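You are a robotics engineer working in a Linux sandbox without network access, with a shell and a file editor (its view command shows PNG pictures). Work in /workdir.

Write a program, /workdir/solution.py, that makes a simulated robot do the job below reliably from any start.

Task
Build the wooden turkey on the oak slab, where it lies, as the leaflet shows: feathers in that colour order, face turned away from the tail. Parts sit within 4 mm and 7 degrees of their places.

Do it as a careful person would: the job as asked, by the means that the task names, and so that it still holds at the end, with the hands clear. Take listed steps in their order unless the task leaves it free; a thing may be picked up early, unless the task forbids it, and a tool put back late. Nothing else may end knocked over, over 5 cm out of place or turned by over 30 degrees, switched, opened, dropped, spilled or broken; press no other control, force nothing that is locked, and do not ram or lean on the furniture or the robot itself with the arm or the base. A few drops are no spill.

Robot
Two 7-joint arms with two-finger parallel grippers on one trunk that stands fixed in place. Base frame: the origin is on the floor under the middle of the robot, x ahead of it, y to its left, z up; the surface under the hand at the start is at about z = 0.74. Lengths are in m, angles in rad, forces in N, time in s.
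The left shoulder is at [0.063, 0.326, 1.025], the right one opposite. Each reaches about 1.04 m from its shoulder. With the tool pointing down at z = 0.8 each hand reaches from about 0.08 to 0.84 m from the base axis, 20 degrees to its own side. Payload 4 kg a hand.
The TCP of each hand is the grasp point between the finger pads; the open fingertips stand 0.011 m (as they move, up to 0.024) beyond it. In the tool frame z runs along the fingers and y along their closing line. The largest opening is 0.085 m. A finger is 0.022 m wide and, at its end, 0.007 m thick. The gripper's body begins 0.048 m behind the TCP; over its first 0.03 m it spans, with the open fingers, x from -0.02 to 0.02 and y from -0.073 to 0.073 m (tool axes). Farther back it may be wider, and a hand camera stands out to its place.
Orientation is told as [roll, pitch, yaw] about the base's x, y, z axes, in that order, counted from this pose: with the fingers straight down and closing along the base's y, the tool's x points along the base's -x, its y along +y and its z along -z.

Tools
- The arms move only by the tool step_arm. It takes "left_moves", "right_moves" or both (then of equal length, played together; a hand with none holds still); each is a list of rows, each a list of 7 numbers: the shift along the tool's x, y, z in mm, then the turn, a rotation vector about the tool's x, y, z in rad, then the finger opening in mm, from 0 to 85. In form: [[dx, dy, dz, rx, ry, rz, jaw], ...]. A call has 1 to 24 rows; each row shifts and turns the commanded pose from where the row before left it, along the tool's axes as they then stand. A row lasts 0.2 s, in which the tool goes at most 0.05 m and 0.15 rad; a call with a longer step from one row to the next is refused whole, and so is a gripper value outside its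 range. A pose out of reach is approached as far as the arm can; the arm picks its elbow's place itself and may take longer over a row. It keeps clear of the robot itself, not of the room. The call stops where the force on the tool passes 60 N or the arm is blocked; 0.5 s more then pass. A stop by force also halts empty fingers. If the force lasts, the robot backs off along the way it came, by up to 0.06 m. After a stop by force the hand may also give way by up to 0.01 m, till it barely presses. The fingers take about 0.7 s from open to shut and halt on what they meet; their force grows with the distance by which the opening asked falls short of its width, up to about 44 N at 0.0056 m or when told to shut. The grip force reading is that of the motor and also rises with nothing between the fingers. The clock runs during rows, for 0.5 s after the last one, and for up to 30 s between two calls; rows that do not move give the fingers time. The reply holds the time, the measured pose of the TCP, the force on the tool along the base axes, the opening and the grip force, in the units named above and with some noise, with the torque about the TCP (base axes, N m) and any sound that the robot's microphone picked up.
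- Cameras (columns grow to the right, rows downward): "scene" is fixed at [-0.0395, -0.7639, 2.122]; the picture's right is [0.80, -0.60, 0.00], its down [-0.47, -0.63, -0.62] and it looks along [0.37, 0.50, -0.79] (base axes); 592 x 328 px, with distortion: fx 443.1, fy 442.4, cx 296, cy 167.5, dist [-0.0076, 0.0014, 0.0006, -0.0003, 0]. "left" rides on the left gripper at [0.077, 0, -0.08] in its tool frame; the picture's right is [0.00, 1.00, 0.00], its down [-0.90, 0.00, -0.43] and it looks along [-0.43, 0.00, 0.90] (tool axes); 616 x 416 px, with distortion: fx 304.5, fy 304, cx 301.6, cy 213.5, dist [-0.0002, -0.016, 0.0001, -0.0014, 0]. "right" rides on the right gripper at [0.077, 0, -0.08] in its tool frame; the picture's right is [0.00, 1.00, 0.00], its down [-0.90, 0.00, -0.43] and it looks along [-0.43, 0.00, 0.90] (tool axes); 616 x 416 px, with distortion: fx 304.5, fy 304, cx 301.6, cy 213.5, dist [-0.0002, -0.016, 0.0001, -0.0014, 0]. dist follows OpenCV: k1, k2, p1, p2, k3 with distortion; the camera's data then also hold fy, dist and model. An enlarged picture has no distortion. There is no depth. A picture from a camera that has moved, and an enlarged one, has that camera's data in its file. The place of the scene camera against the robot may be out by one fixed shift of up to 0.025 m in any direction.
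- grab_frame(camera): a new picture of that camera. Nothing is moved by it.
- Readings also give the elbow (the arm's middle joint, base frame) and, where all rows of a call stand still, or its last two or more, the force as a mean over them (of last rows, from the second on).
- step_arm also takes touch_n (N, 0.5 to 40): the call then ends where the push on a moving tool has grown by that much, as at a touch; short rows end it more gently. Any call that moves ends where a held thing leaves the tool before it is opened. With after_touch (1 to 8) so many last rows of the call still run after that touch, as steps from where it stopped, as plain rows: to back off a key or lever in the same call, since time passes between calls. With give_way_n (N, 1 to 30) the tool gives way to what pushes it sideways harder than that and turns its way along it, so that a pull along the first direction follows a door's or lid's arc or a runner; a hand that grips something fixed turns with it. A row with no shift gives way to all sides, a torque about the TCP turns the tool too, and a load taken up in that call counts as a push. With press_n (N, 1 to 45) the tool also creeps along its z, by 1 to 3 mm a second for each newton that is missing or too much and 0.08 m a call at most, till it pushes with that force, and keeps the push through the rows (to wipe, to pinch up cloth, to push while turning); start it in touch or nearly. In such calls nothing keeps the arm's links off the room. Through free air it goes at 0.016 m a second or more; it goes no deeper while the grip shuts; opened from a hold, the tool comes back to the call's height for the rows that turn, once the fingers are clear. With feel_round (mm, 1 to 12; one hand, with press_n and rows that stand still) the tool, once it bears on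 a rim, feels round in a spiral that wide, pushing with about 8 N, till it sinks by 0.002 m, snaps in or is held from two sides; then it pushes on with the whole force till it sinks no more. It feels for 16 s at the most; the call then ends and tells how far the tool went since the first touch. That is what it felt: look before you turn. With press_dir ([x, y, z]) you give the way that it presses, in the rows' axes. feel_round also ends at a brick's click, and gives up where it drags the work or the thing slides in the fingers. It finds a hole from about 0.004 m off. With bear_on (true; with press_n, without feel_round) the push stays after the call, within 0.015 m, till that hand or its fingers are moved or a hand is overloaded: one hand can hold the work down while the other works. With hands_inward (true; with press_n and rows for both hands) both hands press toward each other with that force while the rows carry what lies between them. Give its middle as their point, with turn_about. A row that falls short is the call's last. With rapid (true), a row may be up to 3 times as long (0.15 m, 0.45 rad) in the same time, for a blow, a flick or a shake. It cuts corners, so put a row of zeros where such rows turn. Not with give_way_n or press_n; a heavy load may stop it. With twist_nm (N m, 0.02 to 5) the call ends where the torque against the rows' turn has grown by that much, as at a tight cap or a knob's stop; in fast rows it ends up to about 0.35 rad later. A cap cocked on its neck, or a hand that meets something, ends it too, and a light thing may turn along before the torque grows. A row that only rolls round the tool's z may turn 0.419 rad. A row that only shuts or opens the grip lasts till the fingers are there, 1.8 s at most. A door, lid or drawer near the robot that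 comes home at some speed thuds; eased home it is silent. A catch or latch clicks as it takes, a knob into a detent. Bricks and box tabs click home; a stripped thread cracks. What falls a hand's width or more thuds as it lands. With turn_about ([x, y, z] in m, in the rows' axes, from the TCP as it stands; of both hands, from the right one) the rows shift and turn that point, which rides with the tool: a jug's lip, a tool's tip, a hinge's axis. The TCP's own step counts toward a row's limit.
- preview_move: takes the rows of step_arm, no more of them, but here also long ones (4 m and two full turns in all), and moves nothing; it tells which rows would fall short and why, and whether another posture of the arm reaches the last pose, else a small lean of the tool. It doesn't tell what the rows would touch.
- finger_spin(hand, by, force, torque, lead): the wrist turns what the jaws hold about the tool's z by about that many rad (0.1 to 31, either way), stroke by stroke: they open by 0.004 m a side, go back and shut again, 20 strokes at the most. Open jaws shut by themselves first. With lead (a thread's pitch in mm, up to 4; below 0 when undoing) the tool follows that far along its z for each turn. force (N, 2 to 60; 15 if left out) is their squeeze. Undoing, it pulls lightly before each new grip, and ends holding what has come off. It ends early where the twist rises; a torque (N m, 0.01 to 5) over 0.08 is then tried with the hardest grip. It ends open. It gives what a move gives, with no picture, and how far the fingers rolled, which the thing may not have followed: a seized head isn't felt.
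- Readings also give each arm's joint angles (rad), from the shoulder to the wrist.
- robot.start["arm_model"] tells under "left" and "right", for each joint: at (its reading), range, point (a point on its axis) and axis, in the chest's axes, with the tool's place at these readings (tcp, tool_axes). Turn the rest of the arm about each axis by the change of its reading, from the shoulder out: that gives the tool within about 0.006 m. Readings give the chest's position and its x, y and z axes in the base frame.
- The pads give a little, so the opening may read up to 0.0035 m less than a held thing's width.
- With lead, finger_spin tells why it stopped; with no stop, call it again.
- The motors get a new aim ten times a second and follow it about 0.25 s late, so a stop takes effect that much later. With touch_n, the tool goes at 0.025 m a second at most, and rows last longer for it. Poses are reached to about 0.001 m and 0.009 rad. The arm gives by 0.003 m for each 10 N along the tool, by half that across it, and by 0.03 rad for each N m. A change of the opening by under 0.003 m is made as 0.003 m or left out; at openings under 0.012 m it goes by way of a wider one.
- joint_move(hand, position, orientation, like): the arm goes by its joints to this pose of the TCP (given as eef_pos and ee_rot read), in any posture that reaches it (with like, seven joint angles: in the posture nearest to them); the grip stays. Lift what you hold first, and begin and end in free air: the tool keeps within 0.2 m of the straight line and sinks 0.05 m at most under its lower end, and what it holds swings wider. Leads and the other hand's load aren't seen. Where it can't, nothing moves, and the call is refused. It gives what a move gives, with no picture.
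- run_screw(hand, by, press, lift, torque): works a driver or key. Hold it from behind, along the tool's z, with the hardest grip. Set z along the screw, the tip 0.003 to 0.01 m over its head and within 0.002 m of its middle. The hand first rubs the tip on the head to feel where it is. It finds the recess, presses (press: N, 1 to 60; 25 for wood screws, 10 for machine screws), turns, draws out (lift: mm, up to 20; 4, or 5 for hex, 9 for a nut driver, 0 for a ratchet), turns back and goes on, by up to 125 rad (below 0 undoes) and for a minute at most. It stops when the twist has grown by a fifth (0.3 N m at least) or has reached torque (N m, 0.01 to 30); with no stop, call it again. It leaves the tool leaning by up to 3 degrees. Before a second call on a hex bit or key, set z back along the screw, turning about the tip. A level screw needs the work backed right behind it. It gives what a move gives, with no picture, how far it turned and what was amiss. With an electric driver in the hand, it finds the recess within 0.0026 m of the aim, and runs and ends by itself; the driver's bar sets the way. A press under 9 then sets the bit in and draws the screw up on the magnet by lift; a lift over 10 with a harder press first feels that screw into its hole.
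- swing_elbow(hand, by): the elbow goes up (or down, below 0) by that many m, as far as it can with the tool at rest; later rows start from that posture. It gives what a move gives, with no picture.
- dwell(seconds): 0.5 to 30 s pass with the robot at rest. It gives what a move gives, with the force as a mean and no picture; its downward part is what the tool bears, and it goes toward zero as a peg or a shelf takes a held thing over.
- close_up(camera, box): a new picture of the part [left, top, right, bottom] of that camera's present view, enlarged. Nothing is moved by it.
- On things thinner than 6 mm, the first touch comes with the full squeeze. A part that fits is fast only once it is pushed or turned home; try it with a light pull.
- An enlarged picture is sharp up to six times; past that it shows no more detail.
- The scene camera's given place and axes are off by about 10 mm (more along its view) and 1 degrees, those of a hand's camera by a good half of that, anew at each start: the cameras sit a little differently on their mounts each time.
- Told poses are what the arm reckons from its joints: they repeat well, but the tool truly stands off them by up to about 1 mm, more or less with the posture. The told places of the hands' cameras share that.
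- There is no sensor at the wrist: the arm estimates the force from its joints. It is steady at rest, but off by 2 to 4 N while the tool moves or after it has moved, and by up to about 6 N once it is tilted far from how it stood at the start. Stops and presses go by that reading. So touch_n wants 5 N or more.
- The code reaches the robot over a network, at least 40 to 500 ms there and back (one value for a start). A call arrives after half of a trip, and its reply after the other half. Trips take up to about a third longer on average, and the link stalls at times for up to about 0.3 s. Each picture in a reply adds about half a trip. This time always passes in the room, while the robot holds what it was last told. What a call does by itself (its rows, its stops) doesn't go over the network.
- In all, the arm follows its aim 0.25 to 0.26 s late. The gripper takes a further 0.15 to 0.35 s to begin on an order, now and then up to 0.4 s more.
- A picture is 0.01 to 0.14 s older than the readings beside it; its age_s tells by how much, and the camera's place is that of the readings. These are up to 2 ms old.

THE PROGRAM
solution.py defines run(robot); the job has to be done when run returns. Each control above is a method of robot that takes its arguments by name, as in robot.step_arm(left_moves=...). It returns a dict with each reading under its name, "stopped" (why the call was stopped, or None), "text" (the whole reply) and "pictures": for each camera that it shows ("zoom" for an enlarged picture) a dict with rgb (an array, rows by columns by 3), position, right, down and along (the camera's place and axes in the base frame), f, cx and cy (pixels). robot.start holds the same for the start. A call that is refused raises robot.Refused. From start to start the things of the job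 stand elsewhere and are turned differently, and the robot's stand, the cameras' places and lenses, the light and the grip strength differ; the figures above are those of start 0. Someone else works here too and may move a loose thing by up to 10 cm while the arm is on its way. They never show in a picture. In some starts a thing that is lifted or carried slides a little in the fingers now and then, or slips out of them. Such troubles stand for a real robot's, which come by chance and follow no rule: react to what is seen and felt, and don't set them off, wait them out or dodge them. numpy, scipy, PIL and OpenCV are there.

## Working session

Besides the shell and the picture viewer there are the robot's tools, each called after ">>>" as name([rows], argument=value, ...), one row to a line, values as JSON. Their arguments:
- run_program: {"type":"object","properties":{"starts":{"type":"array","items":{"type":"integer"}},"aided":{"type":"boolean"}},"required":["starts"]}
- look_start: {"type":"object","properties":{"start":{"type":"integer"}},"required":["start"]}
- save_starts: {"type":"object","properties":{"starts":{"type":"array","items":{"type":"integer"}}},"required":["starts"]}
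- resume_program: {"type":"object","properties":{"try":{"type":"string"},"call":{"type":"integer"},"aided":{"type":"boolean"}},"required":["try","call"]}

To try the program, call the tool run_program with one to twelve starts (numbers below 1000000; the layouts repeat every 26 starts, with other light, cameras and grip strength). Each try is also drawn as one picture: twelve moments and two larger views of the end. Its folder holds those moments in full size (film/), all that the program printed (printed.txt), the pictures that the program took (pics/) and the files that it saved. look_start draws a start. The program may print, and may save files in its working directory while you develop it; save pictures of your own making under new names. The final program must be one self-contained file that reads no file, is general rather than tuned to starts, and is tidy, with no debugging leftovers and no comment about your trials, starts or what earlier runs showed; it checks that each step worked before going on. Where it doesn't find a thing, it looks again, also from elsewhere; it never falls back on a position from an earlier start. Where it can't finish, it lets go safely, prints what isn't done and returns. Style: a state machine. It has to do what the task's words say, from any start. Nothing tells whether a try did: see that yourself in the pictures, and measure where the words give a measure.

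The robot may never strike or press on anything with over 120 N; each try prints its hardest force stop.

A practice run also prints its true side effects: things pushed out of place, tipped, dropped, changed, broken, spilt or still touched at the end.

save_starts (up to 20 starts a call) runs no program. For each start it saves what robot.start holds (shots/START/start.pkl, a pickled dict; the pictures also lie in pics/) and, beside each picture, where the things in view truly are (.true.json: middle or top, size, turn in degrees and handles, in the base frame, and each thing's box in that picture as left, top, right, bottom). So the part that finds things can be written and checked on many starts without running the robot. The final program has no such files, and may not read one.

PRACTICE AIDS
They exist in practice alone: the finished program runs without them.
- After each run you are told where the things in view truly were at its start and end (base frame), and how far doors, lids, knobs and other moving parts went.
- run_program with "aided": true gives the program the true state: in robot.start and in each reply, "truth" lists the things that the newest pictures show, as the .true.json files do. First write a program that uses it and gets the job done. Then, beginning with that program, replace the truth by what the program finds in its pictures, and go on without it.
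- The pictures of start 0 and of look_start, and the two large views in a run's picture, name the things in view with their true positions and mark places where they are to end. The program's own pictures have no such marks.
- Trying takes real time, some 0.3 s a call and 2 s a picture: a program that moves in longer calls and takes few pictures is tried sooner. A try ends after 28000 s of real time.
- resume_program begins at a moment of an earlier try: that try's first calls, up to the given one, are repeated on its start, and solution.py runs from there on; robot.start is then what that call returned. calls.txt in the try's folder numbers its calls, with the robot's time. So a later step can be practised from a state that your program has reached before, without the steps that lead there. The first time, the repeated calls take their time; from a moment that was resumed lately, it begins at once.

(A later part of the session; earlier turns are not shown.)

```bash
cd /workdir && ls && cat build.sh && wc -l src/*.py && cat src/50_world.py
```

```text
__pycache__
build.sh
dev
good_021.py
mont.py
pics
plain_022.py
py
runs
shots
solution.py
src
src_old
start0
tab.py
v
#!/bin/bash
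# build.sh [dev files...]
cd /workdir; cat src/*.py > solution.py
for f in "$@"; do cat dev/$f.py >> solution.py; done
python3 -m py_compile solution.py && wc -l solution.py
    21 src/00_head.py
   327 src/10_geom.py
   215 src/20_kit.py
   201 src/30_vision.py
   118 src/40_arm.py
   462 src/50_world.py
   193 src/60_rig.py
   216 src/70_find.py
   614 src/80_machine.py
  2367 total
# ---------------------------------------------------------------- the world and the planner

FAR = 20 * MM
ROUTE_MARGIN = 18 * MM
STANDOFF = 55
APPROACH = 38
HAND_OVER_COST = 25
AWKWARD = 20
STEEP = grid(range(0, 180, 15), (-40, -22, -10, 0, 10, 22, 40), (-28, -14, 0, 14, 28))
SLANTED = grid(range(5, 180, 10), (-64, -54, -44, -32, -18, 0, 18, 32, 44, 54, 64), range(-40, 41, 10))
DETOURS = grid((0, -90), (0, 60, 140, 220), (0, 70))[1:]
MEETING_PLACES = [(0.41, 0.0, 0.92), (0.44, 0.0, 0.99)]
MEETING_TURNS = pose(Rotation.random(900, random_state=1).as_matrix())


class Trouble(Exception):
    """A step could not be done as planned."""


class OutOfSight(Trouble):
    """No camera can be brought to see a place."""


class Part(Thing):
    """A part of the turkey. Its seat is its finished pose in the axes of its host."""

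    def __init__(self, name, kind, colour, host, entry):
        super().__init__(kind.shape, np.eye(4))
        self.name, self.kind, self.colour, self.host = name, kind, colour, host
        self.seat = entry @ shift(z=-kind.travel)
        self.known = self.seated = False

    @property
    def goal(self):
        return self.host.pose @ self.seat

    def misfit(self):
        """How far the part's foot is from its finished place, and by what angle the part is turned from it."""
        foot = shift(z=self.kind.travel / 2)
        return gap(self.kind.alike(self.pose, self.goal) @ foot, self.goal @ foot)

    def judge(self, known):
        """Notes whether the part has been seen and, if so, whether it sits in its place."""
        off, tilt = self.misfit()
        self.known, self.seated = known, known and off < 3.5 * MM and tilt < 6.5 * DEG
        if self.seated:
            self.pose = self.kind.alike(self.pose, self.goal)


def parts_in_order(slab, colours):
    """The parts in the order of the leaflet's steps."""
    tail, body = Part("tail", TAIL, "tail", slab, TAIL_MORTISE), Part("body", BODY, "body", slab, BODY_MORTISE)
    head = Part("head", HEAD, "head", body, HEAD_SLOT)
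    return [tail, *(Part(f"{c} feather", FEATHER, c, tail, s) for c, s in zip(colours, FEATHER_SLOTS)), body,
            Part("pumpkin", PUMPKIN, "pumpkin", slab, SLAB_PEG),
            *(Part("wing", WING, "wing", body, s) for s in WING_SLOTS), head, Part("hat", HAT, "hat", head, HEAD_PEG)]


@dataclass
class Way:
    """One use of a grasp: the tool's poses on a short straight path, and the postures there."""
    arm: Arm
    grasp: Grasp
    path: np.ndarray
    joints: np.ndarray
    opening: float
    cost: float

    def swept(self):
        """The arm as it stands at each pose of the path."""
        return [thing for joints, tool in zip(self.joints, self.path)
                for thing in self.arm.things(joints, tool, self.opening)]


@dataclass
class Meeting:
    """A hand-over: the giver's way in and out, and the taker's."""
    give: Way
    take: Way


def tightness(room):
    """The cost of having so little room."""
    return np.where(room < 1 * MM, np.inf, 12 * np.maximum(1 - room / (8 * MM), 0) ** 2)


def backed(tools, *distances):
    """For each tool pose, the poses at the given distances (mm) behind it."""
    return tools[..., None, :, :] @ np.array([shift(z=-d) for d in distances])


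def hand_room(tools, opening, things, bulky=()):
    """How near a hand comes to the things; the bulky ones count only for its rear."""
    model = hand(opening)
    front = distance(apply(tools, model.front), things, FAR + 2 * MM) - model.margins
    rear = distance(apply(tools, model.rear), [*things, *bulky], FAR + 6 * MM) - 6 * MM
    return np.minimum(np.minimum(front.min(-1), rear.min(-1)), FAR)


def link_room(arm, joints, things):
    """How near an arm's two long links come to the things at each of the postures."""
    points, share = arm.chain.forward(joints)[1], np.linspace(0, 1, 7)[:, None]
    links = np.hstack([points[:, [i]] * (1 - share) + points[:, [i + 2]] * share for i in (1, 3)])
    return distance(links, things, 0.2).min(1) - LINK_RADIUS - 15 * MM


def takers(held, grasps, turns):
    """The grasps, each in all its turns, that a second hand can come to while one holds the part.

    Gives for each the turned grasp, the grasp itself and the cost of its tightness.
    """
    out, giver, approach = [], [Thing(hand(held.width).shape, held.tool)], held.tool[:3, 2]
    for width in {grasp.width for grasp in grasps}:
        options = [(turn @ grasp.tool, grasp) for grasp in grasps if grasp.width == width
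                   for turn in thin_out(turns, 8) if approach @ (turn @ grasp.tool)[:3, 2] < 0.3]
        if options:
            rooms = hand_room(backed(np.array([tool for tool, _ in options]), 0, 20), width + 20, giver).min(1)
            out += [(Grasp(tool, width, grasp.cost), grasp, tightness(room - 3 * MM) + 2 * approach @ tool[:3, 2])
                    for (tool, grasp), room in zip(options, rooms) if room > 4 * MM]
    return out


def lets_go(held, taken):
    """Whether the giving hand can open and back off from the taking one."""
    taker = [Thing(hand(taken.width).shape, taken.tool)]
    return hand_room(backed(held.tool, 0, 20), held.width + 14, taker).min() > 4 * MM


def pinches(part, things, arms, angles):
    """Grasps across a part's length, from the given yaws, tilts and leans, with the pads at opposite places."""
    points, found = apply(part.pose, part.shape.fine_skin) - part.centre, {}
    turns = spin(EZ, angles[:, 0]) @ pose(TOOL_DOWN) @ spin(EY, angles[:, 1]) @ spin(EX, angles[:, 2])
    turns = pose(at=part.centre) @ turns
    useful = np.abs(turns[:, :3, 1] @ part.pose[:3, 2]) < 0.42
    tools = backed(turns[useful, None] @ FLIP, 25)[:, :, 0]
    reached = np.any([np.isfinite(arm.chain.solve(tools)[1]).any(-1) for arm in arms], axis=0)
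    useful[useful] = (reached & (hand_room(tools, 20, things) > -4 * MM)).any(1)
    for (yaw, tilt, _), turn in zip(angles[useful], turns[useful]):
        local = np.float32(points @ turn[:3, :3] / MM)
        x, y, z = local.T
        places = grid(np.arange(x.min(), x.max(), 5), np.arange(z.min() + 4, min(z.max(), z.min() + 36), 2))
        aside, beyond = np.abs(x - np.float32(places[:, :1])), z - np.float32(places[:, 1:])
        sure, maybe = (aside < 9) & (beyond < -2), (aside < 13) & (beyond < 2)
        ends, touches, wedge, slight = [], [], 0, 0
        for side in (-1, 1):
            heights = np.where(sure, side * y, -99)
            top = heights.max(1)
            wedge = wedge + np.where(maybe, side * y, -99).max(1) - top
            touching = np.float32(heights > top[:, None] - 0.7)
            touches.append(touching @ local[:, ::2] / touching.sum(1, keepdims=True))
            ends.append(side * top)
            slight = slight + 8 / touching.sum(1)
        width, middle = ends[1] - ends[0], (ends[0] + ends[1]) / 2
        skew = np.arctan2(np.linalg.norm(touches[0] - touches[1], axis=1), width) / DEG
        depth = places[:, 1] - np.maximum(touches[0], touches[1])[:, 1]
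        cost = 3 + (skew / 7) ** 2 + wedge + slight + 0.4 * np.maximum(8 - depth, 0) + np.abs(places[:, 0]) / 25
        good = np.nonzero((width > 5) & (width < WIDEST - 10) & (skew < 22) & (wedge < 2.2))[0]
        if not len(good):
            continue
        tips = np.c_[places[good, 0], middle[good], places[good, 1]][:, None] + grid((-11, 0, 11), [0], [0])
        tips = np.hstack([tips + np.outer(side * (width[good] / 2 + out), EY)[:, None]
                          for side in (-1, 1) for out in (0, 6, 13)])
        for i, total in zip(good, cost[good] + tightness(distance(apply(turn, tips * MM), things, FAR).min(1))):
            tool = inv(part.pose) @ turn @ shift(places[i, 0], middle[i], places[i, 1] - fingertip(width[i]))
            key = (yaw // 30, tilt, round(places[i, 0] / 10))
            if total < found.get(key, (np.inf,))[0]:
                found[key] = (total, tool, round(width[i]), cost[i])
    best = sorted(found.values(), key=lambda item: item[0])[:80]
    return [Grasp(tool @ roll, width, cost) for _, tool, width, cost in best for roll in FLIP]


def detours(arm, ends, tools, dice):
    """Sets of postures by which a route may go round things.

    First come those that the arm has lately been in and those over and behind the ends, then any near by.
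    """
    vias = [arm.trail]
    for end, tool in zip(ends, tools):
        moved = np.array([shift(x, 0, z) @ tool @ shift(z=-back) for x, z, back in DETOURS])
        joints, cost = arm.chain.follow(moved[:, None], end)
        vias.append(joints[np.isfinite(cost), 0])
    yield np.vstack(vias)
    for scatter in (0.2, 0.45, 0.3, 0.6):
        shares = np.clip(dice.uniform(-0.3, 1.3, (30, 1)), 0, 1)
        joints = ends[0] + shares * (ends[1] - ends[0]) + dice.normal(0, scatter, (30, 7)) * (1, 1, 0, 1, 1, 1, 1)
        yield np.clip(joints, arm.chain.limits[:, 0] + JOINT_SPARE, arm.chain.limits[:, 1] - JOINT_SPARE)


def lift_of(part):
    """The shift that takes a part clear: along its length if it stands or is in its place, else straight up."""
    axis = part.pose[:3, 2]
    stands = axis[2] > 0.96 or part.misfit()[0] < 25 * MM
    return pose(at=(axis if stands else EZ) * (part.kind.travel + 25) * MM)


class World:
    """Where everything is thought to be, and how the arms can move among it."""

    def __init__(self, start):
        self.left, self.right = self.arms = Arm(start, "left"), Arm(start, "right")
        self.left.other, self.right.other = self.right, self.left
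        self.board = self.slab = self.leaflet = None
        self.parts = []
        self.mishaps, self.shunned, self.dice = [], [], np.random.default_rng(0)

    def start_afresh(self):
        """Forgets the viewpoints and postures that have given trouble."""
        self.shunned.clear()
        for arm in self.arms:
            arm.chain.dead_ends.clear()

    def stand(self):
        return Thing(LEAFLET_STAND, self.leaflet.pose)

    def things(self, *without):
        if self.board is None:
            return [Thing(TRUNK, np.eye(4)), Thing(ROOM, pose(at=(0.6, -0.08, TABLE_TOP + 0.2)))]
        fixed = [Thing(TRUNK, np.eye(4)), Thing(ROOM, self.board.pose), Thing(STOPPERS, self.board.pose),
                 self.stand(), self.board, self.slab]
        return [t for t in fixed + [p for p in self.parts if p.known] if t not in without]

    def seen(self, *without):
        """The things whose edges show in pictures."""
        return [t for t in [self.board, self.slab, Thing(STOPPERS, self.board.pose)]
                + [p for p in self.parts if p.known] if t not in without]

    def ground(self, points):
        """The points of the table, the board or the slab that lie under the given ones."""
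        out = points.copy()
        out[:, 2] = self.board.pose[2, 3] - BOARD_THICKNESS
        for thing in (self.board, self.slab):
            top = thing.shape.solids[0]
            over = top.heights(apply(inv(thing.pose), points) * (1, 1, 0) + top.centre * EZ).max(1) < 0
            out[over, 2] = thing.pose[2, 3] + top.high[2]
        return out

    def settle(self, part):
        """Sets a loose part that seems to be nearly on the ground exactly on it."""
        corners = apply(part.pose, part.shape.corners)
        afloat = (corners - self.ground(corners))[:, 2].min()
        if abs(afloat) < 4 * MM:
            part.pose = pose(at=-afloat * EZ) @ part.pose

    def clutter(self):
        return [] if self.board is None else [Thing(CLUTTER, self.board.pose)]

    def rooms(self, arm, joints, things, tools, opening):
        """How near an arm's hand, its long links and its load each come to the things, at each of the postures."""
        out = [hand_room(tools, opening, things), link_room(arm, joints, things)]
        if arm.load:
            out.append(distance(apply(tools @ arm.hold, arm.load.shape.skin), things, FAR).min(1))
        return np.array(out)

    def room(self, arm, joints, things, tools, opening=None):
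        """How near an arm and its load come to the things or the clutter at each of the postures."""
        opening = opening or arm.opening
        return np.minimum(self.rooms(arm, joints, things, tools, opening).min(0),
                          hand_room(tools, opening, [], self.clutter()))

    def unsure(self):
        """The space in which parts that have not been found may be standing."""
        found = self.board is None or (self.parts and all(part.known for part in self.parts))
        return [] if found else [Thing(LOW_SPACE, self.board.pose)]

    def obstacles(self, arm):
        return self.things(arm.load) + arm.other.things()

    def route(self, arm, goal, tool, margin=ROUTE_MARGIN):
        """Postures that lead to the goal posture by straight joint moves, or None."""
        (trunk, *things), ends = self.things(arm.load), np.array([arm.joints, goal])

        def rooms(joints):
            tools = arm.chain.forward(joints)[0]
            groups = (things, 0), (arm.other.things(), 0), ([trunk], ROUTE_MARGIN), (self.unsure(), 0)
            apart = [self.rooms(arm, joints, group, tools, arm.opening) + slack for group, slack in groups if group]
            return tools[:, :3, 3], np.vstack([*apart, hand_room(tools, arm.opening, [], self.clutter())])

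        end_places, end_rooms = rooms(ends)
        if (end_rooms[:, 1] < np.minimum(end_rooms[:, 0], 0))[:6 if arm.load else 4].any():
            return None

        def clear(joints):
            """Whether the postures keep their distance; near the ends they may be as close as these are."""
            places, room = rooms(joints)
            wanted = (end_rooms[:, None] + 0.25 * np.linalg.norm(places[:, None] - end_places, axis=2)).min(2)
            return (room >= np.minimum(wanted, margin) - 1.5 * MM).all(0)

        @lru_cache(maxsize=None)
        def free(a, b):
            joints = np.linspace(stops[a], stops[b], int(np.abs(stops[a] - stops[b]).max() / 0.035) + 2)
            return all(clear(joints[i::4]).all() for i in (1, 3, 2, 0) if i < len(joints))

        stops = ends
        if free(0, 1):
            return [goal]
        for more in detours(arm, ends, (arm.pose, tool), self.dice):
            stops = np.vstack([stops, more[clear(more)]]) if len(more) else stops
            times = travel_time(stops[:, None], stops) + 0.3
            for _ in range(400):
                before = dijkstra(times, indices=0, return_predecessors=True)[1]
                if before[1] < 0:
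                    break
                path = [1]
                while path[0]:
                    path.insert(0, before[path[0]])
                blocked = next((leg for leg in zip(path, path[1:]) if not free(*sorted(leg))), None)
                if blocked is None:
                    return list(stops[path[1:]])
                times[blocked] = times[blocked[::-1]] = 0
        return None

    def viewpoints(self, arm, groups, prefer, ranges=(0.25, 0.34), lowest=20, keep_clear=(), screens=()):
        """Tool poses and postures, best first, from which an arm's camera sees each group of points.

        prefer gives a further cost from the tool poses, the lines of sight and the shares seen; screens
        are things that will come into the view later.
        """
        target = np.mean([points.mean(0) for points in groups], 0)
        sights = np.array([(spin(EZ, heading) @ spin(EY, dip))[:3, 0] for dip in range(lowest, 86, 13)
                           for heading in np.arange(0, 360, 18 / np.cos(dip * DEG))])
        eyes = np.vstack([target - reach * sights for reach in ranges])
        rolls = spin(EZ, np.arange(0, 360, 40)) @ spin(EX, -8) @ inv(arm.lens @ arm.mount.pose)
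        tools = ((pose(at=eyes) @ facing(target - eyes))[:, None] @ rolls).reshape(-1, 4, 4)
        joints, cost = arm.chain.follow(tools[:, None], arm.joints)
        eye = np.repeat(np.arange(len(eyes)), len(rolls))
        seen = apply(inv(arm.camera), target)
        if abs(seen[0]) < 0.6 * seen[2] and -0.45 * seen[2] < seen[1] < 0.1 * seen[2] < 0.1 * (max(ranges) + 0.1):
            eyes, eye = np.vstack([eyes, arm.camera[:3, 3]]), np.r_[eye, len(eyes)]
            tools, joints, cost = np.r_[tools, [arm.pose]], np.r_[joints, [[arm.joints]]], np.r_[cost, -2.5]
        keep = np.isfinite(cost)
        if not keep.any():
            return
        tools, joints, cost = tools[keep], joints[keep, 0], cost[keep]
        used, eye = np.unique(eye[keep], return_inverse=True)
        things = self.obstacles(arm)
        share = np.min([1 - hidden(eyes[used, None], thin_out(points, 40), [*things, *screens]).mean(1)
                        for points in groups], 0)
        share = (share / max(share.max(), 0.25))[eye]
        crossed = (arm.other.pose[1, 3] - tools[:, 1, 3]) * arm.sign + 0.05
        cost = cost + 40 * np.maximum(crossed, 0) + prefer(tools, unit(target - eyes[used])[eye], share)
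        for place in self.shunned:
            cost += 6 * (np.linalg.norm(eyes[used] - place, axis=1) < 0.09)[eye]
        order = [i for i in np.argsort(cost) if share[i] > 0.2]
        for first in range(0, len(order), 12):
            batch = order[first:first + 12]
            for i, room in zip(batch, self.room(arm, joints[batch], [*things, *keep_clear, *self.unsure()],
                                                tools[batch])):
                if room >= 18 * MM:
                    yield tools[i], joints[i], cost[i]

    def wariness(self, part, grasp):
        """The cost of a grasp's being like those that have failed on this part."""
        return sum(6 + grasp.cost for other, failed in self.mishaps
                   if other is part and (np.array(gap(failed.tool, grasp.tool)) < (10 * MM, 25 * DEG)).all())

    def ways(self, arm, part, where, grasps, outward, gaps, placing):
        """The ways, best first, in which an arm can take a part from a pose or put it there.

        A path runs from the standoff behind the grasp, by the grasp, to where the part is clear.
        """
        things, ways = self.things(part), []
        options = [(grasp, where @ turn @ grasp.tool) for grasp in grasps
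                   for turn in part.kind.turns[:None if placing or grasp in part.kind.grasps else 2]]
        options = [(grasp, tool) for grasp, tool in options if tool[2, 2] < 0.2]
        if not options:
            return ways
        paths = np.array([[tool @ shift(z=-STANDOFF), tool, outward @ tool] for _, tool in options])
        joints, cost = arm.chain.follow(paths[:, ::-1] if placing else paths, arm.joints)
        joints = joints[:, ::-1] if placing else joints
        cost = cost + [grasp.cost + self.wariness(part, grasp) for grasp, _ in options]
        cost += tightness(link_room(arm, joints.reshape(-1, 7), things).reshape(-1, 3).min(1))
        widths = np.array([grasp.width for grasp, _ in options])
        for width in set(widths[np.isfinite(cost)]):
            rows = np.nonzero(np.isfinite(cost) & (widths == width))[0]
            shut = hand_room(paths[rows, 1], width, things, self.clutter())
            rows, shut = rows[shut > 1 * MM], shut[shut > 1 * MM]
            if not len(rows):
                continue
            carried = np.stack([between(np.eye(4), outward, share) @ paths[rows, 1] for share in (0.3, 0.6, 1)], 1)
            shut = np.minimum(shut, hand_room(carried, width, things, self.clutter()).min(1))
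            sweep = backed(paths[rows, 1], 0, 18, 36, STANDOFF)
            rooms = [np.minimum(shut, hand_room(sweep, width + extra, things, self.clutter()).min(1)) for extra in gaps]
            extra_cost = np.array([tightness(room) + 1.5 * i for i, room in enumerate(rooms)])
            ways += [Way(arm, options[row][0], paths[row], joints[row], width + gaps[best], cost[row] + added)
                     for row, best, added in zip(rows, extra_cost.argmin(0), extra_cost.min(0)) if np.isfinite(added)]
        return sorted(ways, key=lambda way: way.cost)

    def picks(self, part):
        """The ways, best first, in which either arm can take a part from where it is."""
        def ways(grasps):
            return [way for arm in self.arms
                    for way in self.ways(arm, part, part.pose, grasps, lift_of(part), (24, 12, 7), False)]

        things = self.things(part)
        found = ways(part.kind.grasps + (pinches(part, things, self.arms, STEEP) if part.pose[2, 2] < 0.96 else []))
        if min((way.cost for way in found), default=np.inf) > AWKWARD:
            found += ways(pinches(part, things, self.arms, SLANTED))
        return sorted(found, key=lambda way: way.cost)

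    def placings(self, arm, part, grasps):
        outward = pose(at=part.goal[:3, 2] * (part.kind.travel + APPROACH) * MM)
        return self.ways(arm, part, part.goal, grasps, outward, (14,), True)

    def meeting(self, part, hold, taken, then):
        """The best place for a hand-over, or None; then is the posture that the taker has to go on to."""
        giver, taker, grasp, things = hold.arm, hold.arm.other, hold.grasp, self.things(part)
        middle, opening = pose(at=-(grasp.tool[:3, 3] + taken.tool[:3, 3]) / 2), taken.width + 20
        places = np.concatenate([pose(at=at) @ MEETING_TURNS @ middle for at in MEETING_PLACES])
        gives, takes = backed(places @ grasp.tool, 0, STANDOFF), backed(places @ taken.tool, STANDOFF, 0)
        give_joints, give_cost = giver.chain.follow(gives, hold.joints[-1])
        take_joints, take_cost = taker.chain.follow(takes, taker.joints)
        cost = give_cost + take_cost + (0 if then is None else travel_time(take_joints[:, 1], then))
        for i in np.argsort(cost)[:min(80, np.isfinite(cost).sum())]:
            links = giver.things(give_joints[i, 0], gives[i, 0], grasp.width)[1:]
            if min(hand_room(gives[i], grasp.width, things, self.clutter()).min(),
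                   link_room(giver, give_joints[i], things).min(),
                   self.room(taker, take_joints[i], things + links, takes[i], opening).min()) > 15 * MM:
                return Meeting(Way(giver, grasp, gives[i], give_joints[i], grasp.width + 14, give_cost[i]),
                               Way(taker, taken, takes[i], take_joints[i], opening, take_cost[i]))
        return None

    def hand_overs(self, part, holds, ends):
        """Hand-overs, best first: to a grasp that can seat the part, then to one that leads to such a grasp."""
        kind, options = part.kind, []
        for hold in holds:
            last = ends[hold.arm.other]
            options += [(hold.cost + cost + last[grasp][0].cost + self.wariness(part, taken), hold, taken,
                         last[grasp][0].joints[2]) for taken, grasp, cost in takers(hold.grasp, last, kind.turns)]
        yield from sorted(options, key=lambda option: option[0])[:60]
        options = [(hold.cost + cost + grasp.cost + self.wariness(part, taken) + 2 * HAND_OVER_COST, hold, taken, None)
                   for hold in holds for taken, grasp, cost in takers(hold.grasp, kind.grasps, kind.turns)]
        for cost, hold, taken, then in sorted(options, key=lambda option: option[0])[:400]:
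            if any(tight < 6 and lets_go(taken, last) for last, _, tight in takers(taken, ends[hold.arm], kind.turns)):
                yield cost, hold, taken, then

    def plan(self, part, holds):
        """The cheapest way on from one of the holds: (hold, placing) or (hold, meeting)."""
        ends, direct, unlike_holds = {arm: {} for arm in self.arms}, (np.inf, None, None), {}
        for arm in self.arms:
            own = [hold for hold in holds if hold.arm is arm]
            for way in self.placings(arm, part, list(dict.fromkeys([hold.grasp for hold in own] + part.kind.grasps))):
                way.cost -= travel_time(arm.joints, way.joints[2])
                for hold in (hold for hold in own if hold.grasp is way.grasp):
                    cost = hold.cost + way.cost + travel_time(hold.joints[-1], way.joints[2])
                    direct = (cost, hold, way) if cost < direct[0] else direct
                if way.grasp in part.kind.grasps:
                    ends[arm].setdefault(way.grasp, []).append(way)
        for hold in holds:
            place = np.round(np.r_[hold.grasp.tool[:3, 3] / (15 * MM), hold.grasp.tool[:3, 2] * 1.5])
            unlike_holds.setdefault((hold.arm, *place), hold)
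        if holds and direct[0] > holds[0].cost + HAND_OVER_COST:
            for cost, hold, taken, then in self.hand_overs(part, list(unlike_holds.values())[:16], ends):
                if cost + HAND_OVER_COST > direct[0]:
                    break
                meeting = lets_go(hold.grasp, taken) and self.meeting(part, hold, taken, then)
                if meeting:
                    return hold, meeting
        if not direct[1]:
            raise Trouble(f"no way to bring the {part.name} to its place")
        return direct[1:]
```

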